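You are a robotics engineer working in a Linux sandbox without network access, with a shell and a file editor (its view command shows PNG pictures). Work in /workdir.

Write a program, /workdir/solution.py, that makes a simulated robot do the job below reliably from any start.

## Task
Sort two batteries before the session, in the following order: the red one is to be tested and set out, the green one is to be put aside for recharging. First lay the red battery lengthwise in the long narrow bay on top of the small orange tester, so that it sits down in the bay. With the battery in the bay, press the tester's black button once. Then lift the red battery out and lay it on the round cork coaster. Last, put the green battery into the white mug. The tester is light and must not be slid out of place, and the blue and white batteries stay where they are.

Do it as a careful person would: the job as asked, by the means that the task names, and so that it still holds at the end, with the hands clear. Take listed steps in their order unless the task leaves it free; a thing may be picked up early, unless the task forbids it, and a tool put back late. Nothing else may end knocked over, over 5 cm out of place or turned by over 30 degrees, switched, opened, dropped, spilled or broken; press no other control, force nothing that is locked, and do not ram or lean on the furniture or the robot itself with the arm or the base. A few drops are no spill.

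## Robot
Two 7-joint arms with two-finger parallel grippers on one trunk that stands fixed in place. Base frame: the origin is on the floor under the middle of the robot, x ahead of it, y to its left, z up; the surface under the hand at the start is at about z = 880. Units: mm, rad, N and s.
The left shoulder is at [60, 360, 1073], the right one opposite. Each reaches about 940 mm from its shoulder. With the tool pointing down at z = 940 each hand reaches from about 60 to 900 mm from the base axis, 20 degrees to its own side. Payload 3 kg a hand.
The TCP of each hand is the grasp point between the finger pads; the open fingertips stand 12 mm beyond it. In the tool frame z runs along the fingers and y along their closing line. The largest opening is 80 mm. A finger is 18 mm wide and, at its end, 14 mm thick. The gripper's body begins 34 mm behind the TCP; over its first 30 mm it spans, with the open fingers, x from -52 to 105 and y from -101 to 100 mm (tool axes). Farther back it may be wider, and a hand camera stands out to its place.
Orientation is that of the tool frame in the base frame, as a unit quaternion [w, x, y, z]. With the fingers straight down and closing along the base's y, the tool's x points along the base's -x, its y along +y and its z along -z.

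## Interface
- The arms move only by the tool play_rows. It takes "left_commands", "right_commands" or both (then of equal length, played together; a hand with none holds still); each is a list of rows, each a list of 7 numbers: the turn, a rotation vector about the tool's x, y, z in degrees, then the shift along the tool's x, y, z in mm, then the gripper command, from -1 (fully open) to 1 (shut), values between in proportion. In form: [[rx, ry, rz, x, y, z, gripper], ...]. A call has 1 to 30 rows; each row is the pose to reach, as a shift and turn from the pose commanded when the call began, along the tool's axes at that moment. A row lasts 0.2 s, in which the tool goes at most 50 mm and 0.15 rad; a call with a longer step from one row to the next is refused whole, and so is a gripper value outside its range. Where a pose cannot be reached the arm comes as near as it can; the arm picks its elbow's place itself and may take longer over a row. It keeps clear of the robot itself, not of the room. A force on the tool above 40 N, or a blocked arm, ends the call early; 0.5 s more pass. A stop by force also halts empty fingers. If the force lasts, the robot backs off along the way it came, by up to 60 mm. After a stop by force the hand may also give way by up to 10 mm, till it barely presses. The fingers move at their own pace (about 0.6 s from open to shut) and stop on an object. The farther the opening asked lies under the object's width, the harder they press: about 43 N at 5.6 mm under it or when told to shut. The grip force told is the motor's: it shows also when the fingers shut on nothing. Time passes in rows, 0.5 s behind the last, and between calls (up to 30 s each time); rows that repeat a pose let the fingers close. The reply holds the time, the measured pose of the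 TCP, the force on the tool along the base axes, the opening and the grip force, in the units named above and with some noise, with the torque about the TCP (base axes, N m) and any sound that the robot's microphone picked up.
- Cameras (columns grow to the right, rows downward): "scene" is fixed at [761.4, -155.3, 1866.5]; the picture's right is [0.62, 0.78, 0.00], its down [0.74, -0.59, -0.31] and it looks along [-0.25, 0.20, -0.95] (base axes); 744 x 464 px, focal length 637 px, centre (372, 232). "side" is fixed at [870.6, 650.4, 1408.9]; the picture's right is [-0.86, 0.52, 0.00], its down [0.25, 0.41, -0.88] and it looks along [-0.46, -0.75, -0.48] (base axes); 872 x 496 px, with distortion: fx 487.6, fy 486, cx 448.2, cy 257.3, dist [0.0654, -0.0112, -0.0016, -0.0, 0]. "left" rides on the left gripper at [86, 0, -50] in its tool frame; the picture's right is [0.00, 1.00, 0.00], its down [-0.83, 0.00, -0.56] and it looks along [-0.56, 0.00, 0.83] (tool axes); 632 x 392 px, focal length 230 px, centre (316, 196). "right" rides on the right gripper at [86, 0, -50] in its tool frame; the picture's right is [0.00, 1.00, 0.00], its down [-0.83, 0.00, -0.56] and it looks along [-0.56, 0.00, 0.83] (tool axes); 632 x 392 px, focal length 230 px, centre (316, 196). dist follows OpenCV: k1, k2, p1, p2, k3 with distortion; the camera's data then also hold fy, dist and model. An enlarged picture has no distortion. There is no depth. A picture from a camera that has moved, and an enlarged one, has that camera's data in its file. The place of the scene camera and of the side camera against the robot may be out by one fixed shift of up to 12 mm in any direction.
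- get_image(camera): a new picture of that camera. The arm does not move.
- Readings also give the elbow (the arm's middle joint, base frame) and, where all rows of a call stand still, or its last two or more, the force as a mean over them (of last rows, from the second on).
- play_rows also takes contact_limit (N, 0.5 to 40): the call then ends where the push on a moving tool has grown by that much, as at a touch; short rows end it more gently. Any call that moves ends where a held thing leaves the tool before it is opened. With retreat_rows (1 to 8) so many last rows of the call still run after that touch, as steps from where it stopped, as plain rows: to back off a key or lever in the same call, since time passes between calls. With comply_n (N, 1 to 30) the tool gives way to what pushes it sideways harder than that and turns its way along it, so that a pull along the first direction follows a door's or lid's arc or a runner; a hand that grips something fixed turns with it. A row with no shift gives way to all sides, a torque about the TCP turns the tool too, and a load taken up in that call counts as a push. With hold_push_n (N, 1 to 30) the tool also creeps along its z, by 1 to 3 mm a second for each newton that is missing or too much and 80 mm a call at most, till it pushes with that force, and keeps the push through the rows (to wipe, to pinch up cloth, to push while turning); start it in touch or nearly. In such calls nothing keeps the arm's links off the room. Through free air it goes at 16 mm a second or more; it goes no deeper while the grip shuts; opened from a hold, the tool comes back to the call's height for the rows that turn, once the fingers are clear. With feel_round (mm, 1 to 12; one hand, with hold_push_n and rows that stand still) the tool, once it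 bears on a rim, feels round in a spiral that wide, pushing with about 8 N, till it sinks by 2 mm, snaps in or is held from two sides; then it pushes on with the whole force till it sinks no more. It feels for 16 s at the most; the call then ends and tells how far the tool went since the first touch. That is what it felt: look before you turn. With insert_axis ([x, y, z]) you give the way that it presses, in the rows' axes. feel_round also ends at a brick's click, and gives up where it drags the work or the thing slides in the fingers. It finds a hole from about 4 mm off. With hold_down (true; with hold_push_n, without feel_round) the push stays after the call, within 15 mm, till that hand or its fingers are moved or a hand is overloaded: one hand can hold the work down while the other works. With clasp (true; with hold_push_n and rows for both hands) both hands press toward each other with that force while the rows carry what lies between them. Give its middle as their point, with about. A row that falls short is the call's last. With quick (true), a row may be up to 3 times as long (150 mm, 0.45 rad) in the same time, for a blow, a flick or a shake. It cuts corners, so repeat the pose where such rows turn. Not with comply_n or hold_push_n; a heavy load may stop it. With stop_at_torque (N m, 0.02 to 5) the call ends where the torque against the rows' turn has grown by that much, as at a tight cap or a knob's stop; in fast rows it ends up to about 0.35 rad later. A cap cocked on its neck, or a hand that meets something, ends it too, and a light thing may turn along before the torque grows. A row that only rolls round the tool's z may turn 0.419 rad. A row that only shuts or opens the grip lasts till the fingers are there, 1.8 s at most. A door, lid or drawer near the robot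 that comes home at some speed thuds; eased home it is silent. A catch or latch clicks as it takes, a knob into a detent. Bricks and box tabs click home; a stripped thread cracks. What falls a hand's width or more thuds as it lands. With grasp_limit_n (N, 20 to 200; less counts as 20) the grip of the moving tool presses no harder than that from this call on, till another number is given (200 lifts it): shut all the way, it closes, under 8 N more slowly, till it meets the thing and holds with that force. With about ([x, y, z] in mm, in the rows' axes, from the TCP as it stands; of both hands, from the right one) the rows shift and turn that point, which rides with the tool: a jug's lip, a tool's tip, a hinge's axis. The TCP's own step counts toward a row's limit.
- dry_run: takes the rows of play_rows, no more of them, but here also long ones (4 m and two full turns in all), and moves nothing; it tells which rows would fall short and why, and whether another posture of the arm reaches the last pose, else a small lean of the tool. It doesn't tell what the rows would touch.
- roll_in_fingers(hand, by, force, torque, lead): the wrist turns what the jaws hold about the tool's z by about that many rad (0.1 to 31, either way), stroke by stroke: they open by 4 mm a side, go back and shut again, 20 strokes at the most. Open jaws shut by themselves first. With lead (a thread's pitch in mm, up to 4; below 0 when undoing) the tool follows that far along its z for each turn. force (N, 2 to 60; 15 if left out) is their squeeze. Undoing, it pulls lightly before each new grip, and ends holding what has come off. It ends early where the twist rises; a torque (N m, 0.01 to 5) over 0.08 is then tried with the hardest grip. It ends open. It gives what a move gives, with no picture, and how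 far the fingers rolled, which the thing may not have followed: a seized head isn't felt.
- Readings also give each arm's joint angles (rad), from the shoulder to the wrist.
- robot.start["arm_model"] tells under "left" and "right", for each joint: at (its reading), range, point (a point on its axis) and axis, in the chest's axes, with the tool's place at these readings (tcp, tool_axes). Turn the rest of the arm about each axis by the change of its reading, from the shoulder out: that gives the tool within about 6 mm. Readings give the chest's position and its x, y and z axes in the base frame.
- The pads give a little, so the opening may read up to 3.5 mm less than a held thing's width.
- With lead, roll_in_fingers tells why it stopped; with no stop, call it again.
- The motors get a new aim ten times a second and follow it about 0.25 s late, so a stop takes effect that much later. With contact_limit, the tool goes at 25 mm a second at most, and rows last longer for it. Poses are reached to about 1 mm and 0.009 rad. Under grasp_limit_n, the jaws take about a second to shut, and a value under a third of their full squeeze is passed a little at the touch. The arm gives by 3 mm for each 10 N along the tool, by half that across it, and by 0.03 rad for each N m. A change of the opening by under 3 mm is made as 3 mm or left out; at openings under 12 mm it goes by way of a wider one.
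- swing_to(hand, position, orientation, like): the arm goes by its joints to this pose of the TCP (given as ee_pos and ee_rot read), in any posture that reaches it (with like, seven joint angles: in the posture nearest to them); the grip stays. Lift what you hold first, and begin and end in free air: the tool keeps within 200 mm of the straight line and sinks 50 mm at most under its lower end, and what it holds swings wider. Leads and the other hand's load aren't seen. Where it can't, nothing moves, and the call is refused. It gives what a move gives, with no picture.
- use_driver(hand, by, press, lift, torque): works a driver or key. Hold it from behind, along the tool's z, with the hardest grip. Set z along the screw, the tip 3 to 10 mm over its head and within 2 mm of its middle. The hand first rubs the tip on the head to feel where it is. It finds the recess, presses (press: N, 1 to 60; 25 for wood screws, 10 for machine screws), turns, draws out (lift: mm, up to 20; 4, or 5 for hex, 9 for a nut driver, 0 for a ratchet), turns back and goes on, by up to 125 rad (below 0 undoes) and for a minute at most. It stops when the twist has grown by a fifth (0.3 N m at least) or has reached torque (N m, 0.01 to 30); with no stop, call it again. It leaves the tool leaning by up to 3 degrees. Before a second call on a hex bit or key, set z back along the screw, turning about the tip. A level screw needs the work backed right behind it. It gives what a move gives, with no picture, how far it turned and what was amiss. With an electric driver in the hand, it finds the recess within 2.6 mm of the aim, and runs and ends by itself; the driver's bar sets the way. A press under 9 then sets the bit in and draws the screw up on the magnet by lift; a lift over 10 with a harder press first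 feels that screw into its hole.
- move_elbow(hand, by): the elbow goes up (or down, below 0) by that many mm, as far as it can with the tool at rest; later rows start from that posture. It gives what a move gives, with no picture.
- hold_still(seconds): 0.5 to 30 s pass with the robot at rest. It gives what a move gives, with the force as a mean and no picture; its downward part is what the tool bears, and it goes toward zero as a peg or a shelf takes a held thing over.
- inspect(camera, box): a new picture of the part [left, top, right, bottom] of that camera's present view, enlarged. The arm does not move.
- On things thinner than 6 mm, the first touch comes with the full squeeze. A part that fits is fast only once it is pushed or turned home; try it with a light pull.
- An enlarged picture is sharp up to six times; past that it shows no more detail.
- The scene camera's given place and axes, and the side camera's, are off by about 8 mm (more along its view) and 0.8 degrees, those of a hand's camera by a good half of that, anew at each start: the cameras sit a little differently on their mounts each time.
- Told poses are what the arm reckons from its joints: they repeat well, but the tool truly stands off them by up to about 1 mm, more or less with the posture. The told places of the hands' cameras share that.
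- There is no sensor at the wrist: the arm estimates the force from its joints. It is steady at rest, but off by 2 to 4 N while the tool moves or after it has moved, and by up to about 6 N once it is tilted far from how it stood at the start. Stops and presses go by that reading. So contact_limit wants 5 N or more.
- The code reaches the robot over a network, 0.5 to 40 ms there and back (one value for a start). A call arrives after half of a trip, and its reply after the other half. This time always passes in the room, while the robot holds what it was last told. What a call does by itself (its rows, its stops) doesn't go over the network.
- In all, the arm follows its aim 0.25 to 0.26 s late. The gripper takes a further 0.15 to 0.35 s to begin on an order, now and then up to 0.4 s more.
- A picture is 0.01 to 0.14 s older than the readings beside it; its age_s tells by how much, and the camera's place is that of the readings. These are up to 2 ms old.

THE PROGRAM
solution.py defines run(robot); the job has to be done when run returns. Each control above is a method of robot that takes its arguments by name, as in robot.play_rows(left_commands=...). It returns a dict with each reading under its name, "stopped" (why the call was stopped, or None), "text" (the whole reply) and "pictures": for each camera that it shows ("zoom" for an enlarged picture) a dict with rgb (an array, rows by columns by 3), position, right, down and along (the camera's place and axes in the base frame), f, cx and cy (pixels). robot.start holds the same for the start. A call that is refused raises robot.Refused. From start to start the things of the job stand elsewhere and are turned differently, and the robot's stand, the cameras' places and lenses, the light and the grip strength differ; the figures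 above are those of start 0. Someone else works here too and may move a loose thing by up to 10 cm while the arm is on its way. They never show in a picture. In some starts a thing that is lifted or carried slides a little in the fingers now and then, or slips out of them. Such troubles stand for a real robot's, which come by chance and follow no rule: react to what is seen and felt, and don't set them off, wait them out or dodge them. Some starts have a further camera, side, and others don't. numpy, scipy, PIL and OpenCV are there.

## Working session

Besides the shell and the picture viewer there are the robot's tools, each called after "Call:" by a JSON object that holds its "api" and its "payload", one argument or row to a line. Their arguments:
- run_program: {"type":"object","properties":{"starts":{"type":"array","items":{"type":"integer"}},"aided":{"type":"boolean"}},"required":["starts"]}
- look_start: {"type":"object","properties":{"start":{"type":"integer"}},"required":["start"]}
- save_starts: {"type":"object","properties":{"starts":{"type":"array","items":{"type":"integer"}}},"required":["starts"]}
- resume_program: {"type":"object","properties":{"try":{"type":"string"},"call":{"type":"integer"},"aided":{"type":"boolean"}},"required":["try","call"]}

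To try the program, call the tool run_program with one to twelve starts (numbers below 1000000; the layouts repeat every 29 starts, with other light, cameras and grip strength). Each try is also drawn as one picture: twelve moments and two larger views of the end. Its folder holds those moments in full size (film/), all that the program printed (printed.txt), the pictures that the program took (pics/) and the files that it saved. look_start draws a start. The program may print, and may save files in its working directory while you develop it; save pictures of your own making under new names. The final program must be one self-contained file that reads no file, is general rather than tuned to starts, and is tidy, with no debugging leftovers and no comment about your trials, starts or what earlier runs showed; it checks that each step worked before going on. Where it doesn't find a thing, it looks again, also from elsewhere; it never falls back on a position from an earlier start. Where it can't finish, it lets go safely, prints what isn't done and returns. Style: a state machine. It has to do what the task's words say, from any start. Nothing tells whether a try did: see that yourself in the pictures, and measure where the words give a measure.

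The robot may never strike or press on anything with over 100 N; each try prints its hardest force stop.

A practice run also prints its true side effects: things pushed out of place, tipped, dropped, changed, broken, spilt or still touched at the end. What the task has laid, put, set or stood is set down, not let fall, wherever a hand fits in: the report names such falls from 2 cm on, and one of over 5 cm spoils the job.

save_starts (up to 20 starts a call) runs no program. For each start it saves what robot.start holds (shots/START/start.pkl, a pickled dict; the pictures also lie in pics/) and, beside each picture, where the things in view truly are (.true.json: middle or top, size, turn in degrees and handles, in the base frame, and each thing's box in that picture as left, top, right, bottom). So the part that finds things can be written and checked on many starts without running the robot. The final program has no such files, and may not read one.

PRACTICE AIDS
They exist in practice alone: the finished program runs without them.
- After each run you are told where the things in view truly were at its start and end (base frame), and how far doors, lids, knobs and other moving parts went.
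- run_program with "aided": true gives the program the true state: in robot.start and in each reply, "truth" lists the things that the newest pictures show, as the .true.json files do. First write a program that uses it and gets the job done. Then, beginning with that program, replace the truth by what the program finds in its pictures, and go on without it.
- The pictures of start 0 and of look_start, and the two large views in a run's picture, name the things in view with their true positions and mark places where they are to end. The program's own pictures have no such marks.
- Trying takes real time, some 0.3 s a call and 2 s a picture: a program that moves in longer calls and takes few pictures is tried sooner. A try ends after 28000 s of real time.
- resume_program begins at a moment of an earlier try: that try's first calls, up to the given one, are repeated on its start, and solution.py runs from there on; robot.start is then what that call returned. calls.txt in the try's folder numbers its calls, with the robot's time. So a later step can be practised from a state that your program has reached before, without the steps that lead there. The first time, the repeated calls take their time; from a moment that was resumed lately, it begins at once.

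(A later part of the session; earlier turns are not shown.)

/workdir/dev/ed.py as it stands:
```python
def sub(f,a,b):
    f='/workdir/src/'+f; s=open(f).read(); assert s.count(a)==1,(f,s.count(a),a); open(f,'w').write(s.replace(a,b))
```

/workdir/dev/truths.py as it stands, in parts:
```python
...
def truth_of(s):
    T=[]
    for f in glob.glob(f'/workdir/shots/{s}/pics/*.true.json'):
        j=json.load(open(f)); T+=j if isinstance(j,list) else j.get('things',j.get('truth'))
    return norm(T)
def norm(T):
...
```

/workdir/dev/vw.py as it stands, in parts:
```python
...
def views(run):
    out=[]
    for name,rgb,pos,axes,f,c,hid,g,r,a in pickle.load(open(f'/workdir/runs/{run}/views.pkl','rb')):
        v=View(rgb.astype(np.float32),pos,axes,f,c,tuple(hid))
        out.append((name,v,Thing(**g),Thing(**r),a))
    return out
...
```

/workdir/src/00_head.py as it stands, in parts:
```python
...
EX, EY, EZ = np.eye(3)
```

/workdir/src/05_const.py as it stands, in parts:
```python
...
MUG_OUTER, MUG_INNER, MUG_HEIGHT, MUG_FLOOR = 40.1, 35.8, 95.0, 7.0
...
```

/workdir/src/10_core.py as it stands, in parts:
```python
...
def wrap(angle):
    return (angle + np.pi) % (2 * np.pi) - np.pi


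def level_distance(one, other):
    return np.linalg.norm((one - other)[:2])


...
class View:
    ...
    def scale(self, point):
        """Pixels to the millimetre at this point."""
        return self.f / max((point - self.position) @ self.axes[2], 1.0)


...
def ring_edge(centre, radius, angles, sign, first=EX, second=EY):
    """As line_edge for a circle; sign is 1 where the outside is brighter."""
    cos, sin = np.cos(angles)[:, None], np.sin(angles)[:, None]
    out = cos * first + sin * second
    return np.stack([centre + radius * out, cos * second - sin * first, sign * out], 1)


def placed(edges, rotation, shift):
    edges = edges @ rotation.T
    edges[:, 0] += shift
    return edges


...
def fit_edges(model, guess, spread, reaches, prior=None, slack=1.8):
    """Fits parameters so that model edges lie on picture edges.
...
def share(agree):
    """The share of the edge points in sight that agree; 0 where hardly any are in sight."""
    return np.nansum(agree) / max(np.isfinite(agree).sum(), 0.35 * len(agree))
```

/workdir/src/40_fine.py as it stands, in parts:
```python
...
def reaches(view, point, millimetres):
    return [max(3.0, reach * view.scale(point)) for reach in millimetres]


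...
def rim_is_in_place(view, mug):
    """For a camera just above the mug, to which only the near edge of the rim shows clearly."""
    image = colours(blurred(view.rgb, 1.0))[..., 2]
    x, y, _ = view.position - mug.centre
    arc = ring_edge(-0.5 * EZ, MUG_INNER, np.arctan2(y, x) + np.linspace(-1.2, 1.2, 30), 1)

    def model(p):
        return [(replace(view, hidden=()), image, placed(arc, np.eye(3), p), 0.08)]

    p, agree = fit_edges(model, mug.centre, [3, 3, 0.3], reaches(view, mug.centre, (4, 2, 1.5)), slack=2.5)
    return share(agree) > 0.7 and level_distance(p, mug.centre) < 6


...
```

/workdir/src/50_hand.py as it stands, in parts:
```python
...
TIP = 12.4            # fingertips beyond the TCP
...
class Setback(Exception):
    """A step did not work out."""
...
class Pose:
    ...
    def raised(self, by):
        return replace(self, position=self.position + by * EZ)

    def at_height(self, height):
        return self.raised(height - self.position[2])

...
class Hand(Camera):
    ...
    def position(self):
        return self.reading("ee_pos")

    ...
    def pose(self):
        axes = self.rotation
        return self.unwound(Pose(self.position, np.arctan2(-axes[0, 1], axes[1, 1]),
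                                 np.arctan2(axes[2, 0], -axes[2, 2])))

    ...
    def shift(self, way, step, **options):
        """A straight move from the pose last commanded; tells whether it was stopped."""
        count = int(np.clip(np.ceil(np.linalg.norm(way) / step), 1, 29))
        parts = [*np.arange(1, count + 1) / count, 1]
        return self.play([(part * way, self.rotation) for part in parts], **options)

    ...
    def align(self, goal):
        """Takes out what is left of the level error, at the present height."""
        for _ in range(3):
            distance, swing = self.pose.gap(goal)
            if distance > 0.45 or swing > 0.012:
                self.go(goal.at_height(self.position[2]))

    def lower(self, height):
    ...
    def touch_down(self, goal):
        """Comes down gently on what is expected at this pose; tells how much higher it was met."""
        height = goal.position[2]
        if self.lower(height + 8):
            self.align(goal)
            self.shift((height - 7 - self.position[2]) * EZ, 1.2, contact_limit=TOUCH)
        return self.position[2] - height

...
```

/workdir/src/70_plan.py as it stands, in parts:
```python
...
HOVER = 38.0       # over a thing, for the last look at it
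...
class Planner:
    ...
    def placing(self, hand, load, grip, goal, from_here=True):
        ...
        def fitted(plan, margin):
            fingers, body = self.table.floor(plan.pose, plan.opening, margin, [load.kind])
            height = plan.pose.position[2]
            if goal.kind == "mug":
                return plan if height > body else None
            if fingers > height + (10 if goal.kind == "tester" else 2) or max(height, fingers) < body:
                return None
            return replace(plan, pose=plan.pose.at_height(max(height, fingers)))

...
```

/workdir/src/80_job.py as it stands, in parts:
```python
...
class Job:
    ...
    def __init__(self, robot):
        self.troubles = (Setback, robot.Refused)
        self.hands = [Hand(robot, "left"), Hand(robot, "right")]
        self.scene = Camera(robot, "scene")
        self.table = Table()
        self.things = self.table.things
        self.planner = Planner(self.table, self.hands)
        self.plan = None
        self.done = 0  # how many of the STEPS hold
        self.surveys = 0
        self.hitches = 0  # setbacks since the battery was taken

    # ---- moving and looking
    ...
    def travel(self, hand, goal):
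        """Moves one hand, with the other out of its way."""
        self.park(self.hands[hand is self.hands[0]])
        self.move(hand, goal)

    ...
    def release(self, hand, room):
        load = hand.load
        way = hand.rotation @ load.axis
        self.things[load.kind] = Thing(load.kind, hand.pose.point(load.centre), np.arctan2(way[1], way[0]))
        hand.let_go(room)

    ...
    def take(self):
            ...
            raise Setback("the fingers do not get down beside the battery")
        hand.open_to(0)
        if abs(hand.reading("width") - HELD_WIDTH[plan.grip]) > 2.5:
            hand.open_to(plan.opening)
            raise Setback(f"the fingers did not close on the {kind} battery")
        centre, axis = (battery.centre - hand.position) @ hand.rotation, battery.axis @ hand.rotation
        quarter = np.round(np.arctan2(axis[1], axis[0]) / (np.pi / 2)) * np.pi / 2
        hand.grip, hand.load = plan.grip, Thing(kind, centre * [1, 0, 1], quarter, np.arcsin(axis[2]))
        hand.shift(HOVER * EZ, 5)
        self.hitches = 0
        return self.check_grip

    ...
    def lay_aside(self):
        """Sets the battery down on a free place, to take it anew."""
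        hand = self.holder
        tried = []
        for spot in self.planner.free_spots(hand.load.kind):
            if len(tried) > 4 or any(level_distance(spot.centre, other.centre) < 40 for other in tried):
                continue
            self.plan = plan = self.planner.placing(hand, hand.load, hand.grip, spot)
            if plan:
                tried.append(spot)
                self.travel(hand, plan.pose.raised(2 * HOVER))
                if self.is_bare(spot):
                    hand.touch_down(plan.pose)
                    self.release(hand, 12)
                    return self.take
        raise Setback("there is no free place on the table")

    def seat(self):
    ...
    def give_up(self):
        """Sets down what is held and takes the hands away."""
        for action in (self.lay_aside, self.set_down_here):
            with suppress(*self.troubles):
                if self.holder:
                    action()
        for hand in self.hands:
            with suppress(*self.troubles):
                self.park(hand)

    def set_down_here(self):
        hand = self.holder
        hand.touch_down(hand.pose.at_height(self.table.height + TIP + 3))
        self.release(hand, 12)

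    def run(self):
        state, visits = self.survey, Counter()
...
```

```bash
cd /workdir/dev && python - <<'EOF'
from ed import sub
sub('40_fine.py','''    arc = ring_edge(-0.5 * EZ, MUG_INNER, np.arctan2(y, x) + np.linspace(-1.2, 1.2, 30), 1)''','''    arc = ring_edge(np.zeros(3), MUG_INNER + 0.7, np.arctan2(y, x) + np.linspace(-1, 1, 30), 1)''')
sub('40_fine.py','''placed(arc, np.eye(3), p), 0.08)]

    p, agree = fit_edges(model, mug.centre, [3, 3, 0.3], reaches(view, mug.centre, (4, 2, 1.5)), slack=2.5)
    return share(agree) > 0.7 and''','''placed(arc, np.eye(3), p), 0.1)]

    p, agree = fit_edges(model, mug.centre, [3, 3, 0.3], reaches(view, mug.centre, (4, 2, 1.5)),
                         slack=0.6 * view.scale(mug.centre))
    return share(agree) > 0.55 and''')
sub('70_plan.py','''if fingers > height + (10 if goal.kind == "tester" else 2) or''','''if fingers > height + 9 or''')
sub('80_job.py','''        raise Setback("there is no free place on the table")
''','''        self.travel(hand, self.origin.raised(HOVER))
        hand.touch_down(self.origin)
        self.release(hand, 9)
        return self.take
''')
sub('80_job.py','"""Sets the battery down on a free place, to take it anew."""','"""Sets the battery down on a free place, or else where it came from, to take it anew."""')
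sub('80_job.py','''        hand.shift(HOVER * EZ, 5)
        self.hitches = 0
''','''        self.origin, self.hitches = hand.pose, 0
        hand.shift(HOVER * EZ, 5)
''')
sub('80_job.py','''        self.hitches = 0  # setbacks since the battery was taken
''','''        self.origin = None  # where the battery in hand was taken
        self.hitches = 0  # setbacks since then
''')
sub('80_job.py','''        for action in (self.lay_aside, self.set_down_here):
            with suppress(*self.troubles):
                if self.holder:
                    action()
''','''        for _ in range(3):
            with suppress(*self.troubles):
                if self.holder:
                    self.lay_aside()
''')
sub('80_job.py','''    def set_down_here(self):
        hand = self.holder
        hand.touch_down(hand.pose.at_height(self.table.height + TIP + 3))
        self.release(hand, 12)

''','')
EOF
cat > t_bat.py <<'EOF'
from vw import *
from truths import *
import os
def batviews():
    out=[]
    for d in sorted(glob.glob('/workdir/runs/0*_start*')):
        if not os.path.exists(d+'/views.pkl') or '007' in d: continue
        s=int(d.split('start')[1]); T=truth_of(s%29); last=None
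        for i,(name,v,g,r,_) in enumerate(views(d.split('/')[-1])):
            if name!='fit_battery': continue
            out.append((d.split('/')[-1],i,v,g,r,T))
    return out
if __name__=='__main__':
    B=batviews(); G={}
    for run,i,v,g,r,T in B: G.setdefault((run,r.kind,tuple(v.position.round(1)),v.f,tuple(v.centre.round())),[]).append((r.quality,i,v,r,T))
    for (run,kind,*_),L in G.items():
        q,i,v,r,T=max(L,key=lambda x:x[0])
        where='start' if level_distance(r.centre,T[kind][0])<30 else 'coaster' if level_distance(r.centre,T['coaster'][0])<40 else 'bay' if level_distance(r.centre,T['tester'][0])<50 else 'else'
        pol=where=='start' and abs(wrap(r.yaw-T[kind][1]))>1.5
        if (q<.7 and where!='else') or (where=='else' and q>.45 and r.centre[0]>790) or pol: print(f'{run}:{i}',kind,where,round(q,2),'POL' if pol else '',r.centre.round(),round(np.linalg.norm(v.position-r.centre)))
    print(len(G))
EOF
python t_bat.py
```

```text
009_start0:68 red coaster 0.56  [632. 218. 896.] 498
009_start0:70 red coaster 0.56  [632. 217. 895.] 499
009_start3:41 red coaster 0.59  [660. 242. 894.] 184
009_start3:43 red coaster 0.66  [660. 242. 894.] 184
009_start4:60 red coaster 0.59  [761. 163. 895.] 585
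012_start10:58 red coaster 0.59  [781. 265. 894.] 572
012_start11:58 red else 0.64  [ 891. -173.  866.] 341
012_start11:60 red coaster 0.5  [625. 185. 896.] 508
012_start11:62 red coaster 0.5  [627. 184. 894.] 510
012_start13:8 green start 0.24  [ 530. -224.  885.] 591
012_start14:52 red coaster 0.53  [619. 201. 896.] 498
012_start14:54 red coaster 0.62  [620. 201. 894.] 500
012_start7:52 red coaster 0.59  [702. 317. 896.] 506
012_start8:8 green start 0.97 POL [ 544. -213.  885.] 582
012_start9:53 red coaster 0.62  [683. 283. 895.] 506
013_start15:55 red coaster 0.66  [708. 106. 895.] 588
013_start17:52 red coaster 0.66  [800. 147. 894.] 618
013_start21:14 red start 0.09  [712.  98. 888.] 298
014_start18:52 red coaster 0.66  [609. 295. 895.] 456
014_start21:14 red start 0.09  [712.  98. 888.] 298
014_start23:50 red coaster 0.66  [544. 459. 894.] 413
014_start27:56 red coaster 0.53  [630. 304. 895.] 467
014_start27:58 red coaster 0.59  [630. 304. 894.] 468
014_start27:63 red else 0.51  [ 862. -191.  917.] 351
014_start43:52 red coaster 0.66  [621. 195. 894.] 499
334
```

```bash
cd /workdir && wc -l src/*.py && cat build.sh && cat src/00_head.py src/05_const.py src/10_core.py src/20_fingers.py
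```

```text
   15 src/00_head.py
   17 src/05_const.py
  174 src/10_core.py
   46 src/20_fingers.py
   86 src/30_coarse.py
  142 src/40_fine.py
  267 src/50_hand.py
  107 src/60_table.py
  134 src/70_plan.py
  361 src/80_job.py
 1349 total
#!/bin/bash
cd /workdir; cat src/*.py > solution.py; [ "$1" = dev ] && cat dev/trace.py >> solution.py; python -m py_compile solution.py && wc -l solution.py; rm -rf __pycache__
"""Tests the red battery, lays it on the coaster, and puts the green battery into the mug."""

from collections import Counter
from contextlib import suppress
from dataclasses import astuple, dataclass, replace
from itertools import combinations, product

import cv2
import numpy as np
from scipy.optimize import least_squares
from scipy.spatial.transform import Rotation

EX, EY, EZ = np.eye(3)




# ---------------------------------------------------------------- the things (mm)

TABLE = 880.0                          # first guess of the top; measured at the tester
RADIUS, LENGTH = 7.0, 50.0             # battery
SLEEVE = (-24.3, 15.2)                 # its coloured part, from the middle towards the plus end
TESTER = np.array([37.5, 50.0, 24.0])  # half sides and height; its frame is on top, x towards "+"
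BAY = np.array([0.0, 30.0, -8.0])      # middle of the bay's floor in that frame
BUTTON = np.array([-16.0, -16.0, 4.0])
COASTER_RADIUS, COASTER_HEIGHT = 50.0, 6.0
MUG_OUTER, MUG_INNER, MUG_HEIGHT, MUG_FLOOR = 40.1, 35.8, 95.0, 7.0
HEIGHT = {"red": RADIUS, "green": RADIUS, "tester": TESTER[2], "coaster": COASTER_HEIGHT, "mug": MUG_HEIGHT}
SPAN = {"red": 42, "green": 42, "tester": 72, "coaster": 68, "mug": 90}  # half of what a close look takes in
ROOM = {"red": 70, "green": 70, "tester": 110, "coaster": 100, "mug": 170}  # kept when laying aside
# log(R/G) and log(G/B), less those of the table
TINT = {"red": (0.58, 0.05), "green": (-0.54, 0.27), "tester": (0.40, 0.42), "coaster": (0.18, 0.33)}
# ---------------------------------------------------------------- geometry

def turn(vector):
    return Rotation.from_rotvec(vector).as_matrix()


def spin(angle):
    return turn([0.0, 0.0, angle])


def unit(vector):
    return vector / np.linalg.norm(vector)


def heading(yaw, pitch=0.0):
    return np.array([np.cos(yaw) * np.cos(pitch), np.sin(yaw) * np.cos(pitch), np.sin(pitch)])


def wrap(angle):
    return (angle + np.pi) % (2 * np.pi) - np.pi


def level_distance(one, other):
    return np.linalg.norm((one - other)[:2])


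@dataclass
class Thing:
    """centre: of a battery's body, else of the top. yaw and pitch point to the plus end."""
    kind: str
    centre: np.ndarray
    yaw: float = 0.0
    pitch: float = 0.0
    quality: float = 0.0
    handles: tuple = ()  # the ways in which a mug's handle may point

    @property
    def axis(self):
        return heading(self.yaw, self.pitch)

    def point(self, local):
        return self.centre + spin(self.yaw) @ local

    def local(self, points):
        return (points - self.centre) @ spin(self.yaw)

    def at_height(self, height, eye):
        """The thing moved along the line of sight to this height."""
        return replace(self, centre=eye + (self.centre - eye) * (height - eye[2]) / (self.centre[2] - eye[2]))


# ---------------------------------------------------------------- pictures and edges

@dataclass
class View:
    """A picture and the pinhole camera that took it (axes: rows right, down, along)."""
    rgb: np.ndarray
    position: np.ndarray
    axes: np.ndarray
    f: float
    centre: np.ndarray
    hidden: tuple = ()  # convex outlines (pixels) of what stands in the way

    @classmethod
    def of(cls, picture):
        axes = np.array([picture["right"], picture["down"], picture["along"]], float)
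        return cls(np.asarray(picture["rgb"], np.float32), np.array(picture["position"], float),
                   axes, picture["f"], np.array([picture["cx"], picture["cy"]]) - 0.5)

    def posed(self, position, axes):
        return replace(self, position=position, axes=axes)

    def shifted(self, change):
        """The same picture from a camera moved and turned along its own axes."""
        return self.posed(self.position + change[:3] @ self.axes, turn(change[3:]).T @ self.axes)

    def project(self, points):
        local = (points - self.position) @ self.axes.T
        return self.centre + self.f * local[..., :2] / np.maximum(local[..., 2:], 1e-3)

    def inside(self, pixels, margin=0):
        height, width = self.rgb.shape[:2]
        return np.all((pixels >= margin) & (pixels <= [width - 1 - margin, height - 1 - margin]), -1)

    def behind(self, corners):
        """The view without what a body with these corners hides."""
        outline = cv2.convexHull(np.clip(self.project(corners), -1e4, 1e4).astype(np.int32))
        return replace(self, hidden=(*self.hidden, outline))

    def shows(self, pixels):
        free = np.ones(self.rgb.shape[:2], np.float32)
        for outline in self.hidden:
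            cv2.fillConvexPoly(free, outline, 0)
        return self.inside(pixels, 4) & (sample(free, pixels) > 0.5).reshape(pixels.shape[:-1])

    def scale(self, point):
        """Pixels to the millimetre at this point."""
        return self.f / max((point - self.position) @ self.axes[2], 1.0)


def sample(image, pixels):
    pixels = np.clip(pixels, -1e4, 1e4).astype(np.float32)
    return cv2.remap(image, pixels[..., 0], pixels[..., 1], cv2.INTER_LINEAR,
                     borderMode=cv2.BORDER_REPLICATE)


def line_edge(start, end, count, inner):
    """Points along a straight edge, each with its tangent and the way to its brighter side."""
    start, end = np.array(start, float), np.array(end, float)
    points = start + np.linspace(0, 1, count)[:, None] * (end - start)
    return np.stack([points, np.tile(unit(end - start), (count, 1)), np.tile(inner, (count, 1))], 1)


def ring_edge(centre, radius, angles, sign, first=EX, second=EY):
    """As line_edge for a circle; sign is 1 where the outside is brighter."""
    cos, sin = np.cos(angles)[:, None], np.sin(angles)[:, None]
    out = cos * first + sin * second
    return np.stack([centre + radius * out, cos * second - sin * first, sign * out], 1)


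def placed(edges, rotation, shift):
    edges = edges @ rotation.T
    edges[:, 0] += shift
    return edges


def find_edges(view, image, edges, reach, least):
    """Seeks each model edge across its course; gives pixels, normals and which were found."""
    pixels = view.project(edges[:, 0])
    along = view.project(edges[:, 0] + 0.1 * edges[:, 1]) - pixels
    normals = along[:, ::-1] * [1, -1] / (np.linalg.norm(along, axis=1, keepdims=True) + 1e-9)
    bright = view.project(edges[:, 0] + 0.1 * edges[:, 2]) - pixels
    normals *= np.where((normals * bright).sum(1, keepdims=True) < 0, -1, 1)
    steps = np.arange(-np.ceil(reach) - 3, np.ceil(reach) + 4)
    profile = sample(image, pixels[:, None] + steps[None, :, None] * normals[:, None])
    rise = profile[:, 4:] - profile[:, :-4]
    best = 1 + np.argmax(rise[:, 1:-1] * (1 - 0.3 * (steps[3:-3] / steps[-1]) ** 2), 1)
    before, top, after = (rise[np.arange(len(best)), best + k] for k in (-1, 0, 1))
    offset = steps[2:-2][best] + np.clip(
        0.5 * (after - before) / np.maximum(2 * top - before - after, 1e-9), -0.5, 0.5)
    found = (top > least) & (top >= np.maximum(before, after)) & view.shows(pixels)
    return pixels + offset[:, None] * normals, normals, found


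def fit_edges(model, guess, spread, reaches, prior=None, slack=1.8):
    """Fits parameters so that model edges lie on picture edges.

    model(parameters) lists (view, image, edges, least step); spread is how far each parameter
    may be expected off the prior, reaches how far to seek in each round (pixels). Gives the
    parameters and, for each edge point, 1 if it agrees within slack, 0 if not, nan if out of sight.
    """
    guess, spread = np.array(guess, float), np.array(spread, float)
    prior = guess.copy() if prior is None else np.array(prior, float)

    def misses(parameters):
        pixels = np.concatenate([view.project(edges[:, 0]) for view, _, edges, _ in model(parameters)])
        return ((pixels - seen) * normals).sum(1)

    def cost(step):
        off = misses(prior + step * spread)[found]
        return np.concatenate([np.sign(off) * soft * np.sqrt(np.log1p((off / soft) ** 2)), step])

    for reach in reaches:
        seen, normals, found = map(np.concatenate, zip(*(
            find_edges(view, image, edges, reach, least) for view, image, edges, least in model(guess))))
        soft = max(0.8, reach / 4)
        guess = prior + spread * least_squares(cost, (guess - prior) / spread + 1e-3, max_nfev=8).x
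    sight = np.concatenate([view.shows(view.project(edges[:, 0])) for view, _, edges, _ in model(guess)])
    return guess, np.where(sight, found & (abs(misses(guess)) < slack), np.nan)


def share(agree):
    """The share of the edge points in sight that agree; 0 where hardly any are in sight."""
    return np.nansum(agree) / max(np.isfinite(agree).sum(), 0.35 * len(agree))


# ---------------------------------------------------------------- hand camera against the fingers

# Edges of one finger in the tool frame, y counted from the pad's face: ends, points, brighter side.
FINGER_EDGES = np.concatenate([
    line_edge([9.07, 9.34, 7.5], [9.07, 9.36, -4.0], 10, EY),
    line_edge([7.0, 7.98, -5.9], [-7.5, 8.26, -5.5], 10, EY),
    line_edge([6.7, 1.5, 11.33], [6.7, 8.0, 11.46], 6, EZ),
    line_edge([7.9, 10.3, 10.73], [7.9, 13.0, 10.71], 4, -EZ),
    line_edge([-8.81, 1.5, -5.28], [-8.81, 7.0, -5.42], 6, -EZ),
    line_edge([9.2, 14.26, 7.5], [9.2, 14.33, -4.0], 10, -EY),
    line_edge([9.81, 15.88, -6.9], [9.81, 23.62, -19.0], 12, -EY),
    line_edge([-9.04, 8.92, -7.5], [-9.04, 14.18, -17.4], 10, EY)])


def finger_edges(opening):
    one = placed(FINGER_EDGES, np.eye(3), [0, opening / 2, 0])
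    return np.concatenate([one, one * [1, -1, 1]])


def contrast(view, image, edges, moves, step):
    """For each move of the edges, the mean capped rise of the image across them."""
    points = edges[:, 0] + moves[:, None]
    bright, dark = (sample(image, view.project(points + side * step * edges[:, 2])) for side in (1, -1))
    return np.minimum(bright - dark, 0.6).mean(1)


def fit_mount(views, openings):
    """How the camera truly sits on the hand, from views of the fingers posed in the tool frame.

    Gives the change for View.shifted and the share of finger edges that bear it out.
    """
    images = [np.log(cv2.GaussianBlur(view.rgb[..., 2], (0, 0), 0.8) + 12) for view in views]
    shapes = [finger_edges(opening) for opening in openings]
    axis = np.arange(-16, 16.1, 1.25)
    shifts = np.stack(np.meshgrid(axis, axis, axis), -1).reshape(-1, 3)
    score = sum(contrast(view, cv2.GaussianBlur(image, (0, 0), 2), edges[::2], -shifts @ view.axes, 1.3)
                for view, image, edges in zip(views, images, shapes))

    def model(change):
        return [(view.shifted(change), image, edges, 0.12) for view, image, edges in zip(views, images, shapes)]

    change, agree = fit_edges(model, [*shifts[np.argmax(score)], 0, 0, 0], [5] * 3 + [0.006] * 3,
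                              [9, 6, 4, 3], prior=np.zeros(6))
    return change, share(agree)
```

```bash
cd /workdir && cat src/30_coarse.py src/40_fine.py
```

```text
# ---------------------------------------------------------------- rough search in a view from above

CELL = 2.0


def blurred(image, sigma):
    return cv2.GaussianBlur(image, (0, 0), sigma)


def colours(rgb):
    """Two log colour ratios and the log brightness."""
    red, green, blue = np.moveaxis(np.log(rgb + 8), -1, 0)
    return np.stack([red - green, green - blue, (red + green + blue) / 3], -1)


def flattened(view, middle, half):
    """The picture laid on the level plane through middle: grid points, colours, what is in sight."""
    x, y = np.meshgrid(*(np.arange(-side, side + 1, CELL) for side in half), indexing="ij")
    points = middle + np.stack([x, y, 0 * x], -1)
    pixels = view.project(points)
    smooth = blurred(view.rgb, np.clip(0.3 * CELL * view.scale(middle), 0.3, 4))
    return points, colours(sample(smooth, pixels)), view.shows(pixels)


def likeness(colour, tint):
    """1 where the colour, taken against the table's, has this tint, down to 0."""
    tint = np.array(tint) / np.dot(tint, tint)
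    along, across = colour[..., :2] @ tint, colour[..., :2] @ [tint[1], -tint[0]]
    return np.clip((along - 1.5 * abs(across) - 0.1) / 0.45, 0, 1).astype(np.float32)


def stencil(kind, yaw):
    """Weights: positive where the thing shows its tint, negative where that must be missing."""
    reach = {"tester": 76, "coaster": 66}.get(kind, 40)
    x, y = np.meshgrid(*[np.arange(-reach, reach + 1, CELL)] * 2, indexing="ij")
    u, v = x * np.cos(yaw) + y * np.sin(yaw), y * np.cos(yaw) - x * np.sin(yaw)

    def box(half_u, half_v, at_u=0, at_v=0):
        return (abs(u - at_u) <= half_u) & (abs(v - at_v) <= half_v)

    if kind == "tester":
        holes = box(9, 26, 16, -16) | box(7, 12, *BUTTON[:2])
        parts = [(1, box(34, 47) & ~holes & ~box(27, 9, *BAY[:2])), (-0.5, holes),
                 (-0.5, box(50, 62) & ~box(39, 52))]
    elif kind == "coaster":
        out = np.hypot(x, y)
        parts = [(1, out < 47), (-1.5, (out > 53) & (out < 66))]
    else:
        middle = np.mean(SLEEVE)
        parts = [(1, box(18, 6, middle)), (-2, box(31, 19, middle) & ~box(23, 11, middle))]
    return sum(weight * part / part.sum() for weight, part in parts).astype(np.float32)


def rim_score(colour, sight):
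    """How well each cell is the middle of a bright, untinted ring of the mug's size."""
    light = colour[..., 2]
    plain = np.clip(2 - np.linalg.norm(colour[..., :2], axis=-1) / 0.15, 0, 1) * sight
    grid = np.stack(np.meshgrid(*map(np.arange, light.shape[::-1])), -1)
    score = 0
    for angle in np.linspace(0, 2 * np.pi, 32, endpoint=False):
        inner, rim, outer = (grid + radius / CELL * heading(angle)[:2] for radius in (32, 38, 44))
        rise = sum(np.clip((sample(light, rim) - sample(light, side)) / 0.1, -1, 1) for side in (inner, outer))
        score = score + rise * sample(plain, rim) / 64
    return score


def candidates(view, table_colour, kind, middle, half, least):
    """The likeliest places of a thing at the height of middle, best first."""
    points, colour, sight = flattened(view, middle, half)
    colour = colour - table_colour
    if kind == "mug":
        yaws, scores = [0.0], rim_score(colour, sight)[None]
    else:
        yaws = {"tester": np.radians(np.arange(0, 360, 7.5)), "coaster": [0.0]}.get(
            kind, np.radians(np.arange(0, 180, 7.5)))
        like = likeness(colour, TINT[kind]) * sight
        scores = np.array([cv2.filter2D(like, -1, stencil(kind, yaw), borderType=cv2.BORDER_CONSTANT)
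                           for yaw in yaws])
    best, found = scores.max(0), []
    while len(found) < 3 and best.max() > least:
        cell = np.unravel_index(np.argmax(best), best.shape)
        found.append(Thing(kind, points[cell], yaws[np.argmax(scores[:, cell[0], cell[1]])], quality=best[cell]))
        best[np.linalg.norm(points - points[cell], axis=-1) < 40] = 0
    return found


# ---------------------------------------------------------------- exact fits in an enlarged view

def reaches(view, point, millimetres):
    return [max(3.0, reach * view.scale(point)) for reach in millimetres]


def sleeve_edges(centre, axis, eye):
    """The outline of a battery's coloured part as seen from the eye: two sides, then two ends."""
    towards = eye - centre - (eye - centre) @ axis * axis
    lean = min(RADIUS / np.linalg.norm(towards), 0.9)
    towards = unit(towards)
    side = np.cross(axis, towards)
    edges = []
    for sign in (1, -1):
        out = lean * towards + sign * np.sqrt(1 - lean ** 2) * side
        start, end = (centre + RADIUS * out + at * axis for at in (SLEEVE[0] + 2, SLEEVE[1] - 2))
        edges.append(line_edge(start, end, 16, -out))
    for at, sign in zip(SLEEVE, (1, -1)):
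        arc = ring_edge(centre + at * axis, RADIUS, np.linspace(-0.9, 0.9, 8), 0, towards, side)
        arc[:, 2] = sign * axis
        edges.append(arc)
    return np.concatenate(edges)


def sleeve_image(view, kind, point):
    """Bright on the battery's colour, dark on grey, orange and cork; its lettering is closed up."""
    colour = colours(blurred(view.rgb, 1.0))
    size = 2 * int(0.9 * view.scale(point)) + 1
    image = (colour[..., 0] - colour[..., 1]) * (1 if kind == "red" else -1)
    return cv2.morphologyEx(image, cv2.MORPH_CLOSE, cv2.getStructuringElement(cv2.MORPH_ELLIPSE, (size, size)))


def fit_sleeve(view, guess, spread, sought=(6, 4, 2, 1, 0.7)):
    image = sleeve_image(view, guess.kind, guess.centre)

    def model(p):
        return [(view, image, sleeve_edges(p[:3], heading(*p[3:]), view.position), 0.08)]

    p, agree = fit_edges(model, [*guess.centre, guess.yaw, guess.pitch], spread,
                         reaches(view, guess.centre, sought), slack=max(1.8, 1.0 * view.scale(guess.centre)))
    return Thing(guess.kind, p[:3], p[3], p[4], min(share(agree[:32]), 0.2 + share(agree[32:])))


def cap_darkness(view, battery):
    """How much darker the place of the black cap is than the sleeve."""
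    towards = view.position - battery.centre
    towards = unit(towards - towards @ battery.axis * battery.axis)
    round_it = ring_edge(np.zeros(3), RADIUS, np.linspace(-1, 1, 9), 0, towards, np.cross(battery.axis, towards))
    cap, sleeve = (np.percentile(colours(sample(view.rgb, view.project(
        battery.centre + round_it[:, 0] + np.linspace(*span, 9)[:, None, None] * battery.axis)))[..., 2], 20)
        for span in ((SLEEVE[1] + 1.5, 22), (SLEEVE[0] + 2, SLEEVE[1] - 2)))
    return sleeve - cap


def fit_battery(view, guess):
    """By its coloured part; the black cap tells the plus end."""
    one = fit_sleeve(view, replace(guess, pitch=0.0), [10, 10, 8, 0.3, 0.005])
    other = replace(one, centre=one.centre + sum(SLEEVE) * one.axis, yaw=wrap(one.yaw + np.pi), pitch=-one.pitch)
    return max(one, other, key=lambda battery: cap_darkness(view, battery))


# The tester's four screws and its display, in its own frame.
TESTER_EDGES = np.concatenate(
    [ring_edge(np.array([x, y, 0.24]), 2.08, np.linspace(0, 2 * np.pi, 12, endpoint=False), -1)
     for x in (31.33, -31.33) for y in (43.84, -43.84)]
    + [line_edge([6, -41, 0.27], [6, 9, 0.27], 14, EX), line_edge([26, -41, 0.27], [26, 9, 0.27], 14, -EX),
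       line_edge([8, -43, 0.27], [24, -43, 0.27], 8, EY), line_edge([8, 11, 0.27], [24, 11, 0.27], 8, -EY)])


def fit_tester(view, guess):
    red, green, _ = np.moveaxis(blurred(view.rgb, 0.8), -1, 0)
    image = (green - red) / (red + green + 10)

    def model(p):
        return [(view, image, placed(TESTER_EDGES, spin(p[3]), p[:3]), 0.03)]

    p, agree = fit_edges(model, [*guess.centre, guess.yaw], [10, 10, 8, 0.2],
                         reaches(view, guess.centre, (6, 4, 2.5, 1.5, 1)))
    return Thing("tester", p[:3], p[3], quality=share(agree))


def fit_coaster(view, guess):
    colour = colours(blurred(view.rgb, max(1.0, 0.6 * view.scale(guess.centre))))
    image = colour[..., 0] + colour[..., 1]
    ring = ring_edge(np.zeros(3), COASTER_RADIUS, np.linspace(0, 2 * np.pi, 60, endpoint=False), -1)
    ring[ring[:, 0] @ (view.position - guess.centre) > COASTER_RADIUS ** 2, 0, 2] = -COASTER_HEIGHT

    def model(p):
        return [(view, image, placed(ring, np.eye(3), p), 0.06)]

    p, agree = fit_edges(model, guess.centre, [10, 10, 5], reaches(view, guess.centre, (8, 4, 2)),
                         slack=max(1.8, 1.2 * view.scale(guess.centre)))
    return Thing("coaster", p, quality=share(agree))


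def handle_ways(view, top):
    """The ways in which a mug's handle may point; only from above does it show, as a pale stub."""
    ways = np.radians(np.arange(0, 360, 4))
    if level_distance(view.position, top) > 0.25 * (view.position[2] - top[2]):
        return tuple(ways)
    colour = colours(blurred(view.rgb, 1.0))
    image = colour[..., 2] - np.linalg.norm(colour[..., :2] - np.median(colour[..., :2], (0, 1)), axis=-1)
    crest = ring_edge(46 * EX - 41 * EZ, 1, np.linspace(0.5, 1.4, 12), 0, 24.5 * EX, 29.5 * EZ)[:, 0]
    left, middle, right = (sample(image, view.project(np.array(
        [top + (crest + aside * EY) @ spin(way).T for way in ways]))) for aside in (10, 0, -10))
    scores = np.clip((middle - np.maximum(left, right)) / 0.15, -1, 1).mean(1)
    return tuple(ways[scores > scores.max() - 0.2])


def fit_mug(view, guess):
    """By the inner edge of its rim, and by the outer edge where no wall shows beyond it."""
    image = colours(blurred(view.rgb, max(1.0, 0.4 * view.scale(guess.centre))))[..., 2]
    angles = np.linspace(0, 2 * np.pi, 60, endpoint=False)
    outer = ring_edge(-0.5 * EZ, MUG_OUTER, angles, -1)
    rim = np.concatenate([ring_edge(-0.5 * EZ, MUG_INNER, angles, 1),
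                          outer[outer[:, 0] @ (view.position - guess.centre) < MUG_OUTER ** 2]])

    def model(p):
        return [(view, image, placed(rim, np.eye(3), p), 0.04)]

    p, agree = fit_edges(model, guess.centre, [10, 10, 5], reaches(view, guess.centre, (4, 2.5, 1.5, 1.5)),
                         slack=max(1.8, 0.8 * view.scale(guess.centre)))
    return Thing("mug", p, quality=share(agree), handles=handle_ways(view, p))


def rim_is_in_place(view, mug):
    """For a camera just above the mug, to which only the near edge of the rim shows clearly."""
    image = colours(blurred(view.rgb, 1.0))[..., 2]
    x, y, _ = view.position - mug.centre
    arc = ring_edge(np.zeros(3), MUG_INNER + 0.7, np.arctan2(y, x) + np.linspace(-1, 1, 30), 1)

    def model(p):
        return [(replace(view, hidden=()), image, placed(arc, np.eye(3), p), 0.1)]

    p, agree = fit_edges(model, mug.centre, [3, 3, 0.3], reaches(view, mug.centre, (4, 2, 1.5)),
                         slack=0.6 * view.scale(mug.centre))
    return share(agree) > 0.55 and level_distance(p, mug.centre) < 6


FIT = {"red": fit_battery, "green": fit_battery, "tester": fit_tester, "coaster": fit_coaster, "mug": fit_mug}
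```

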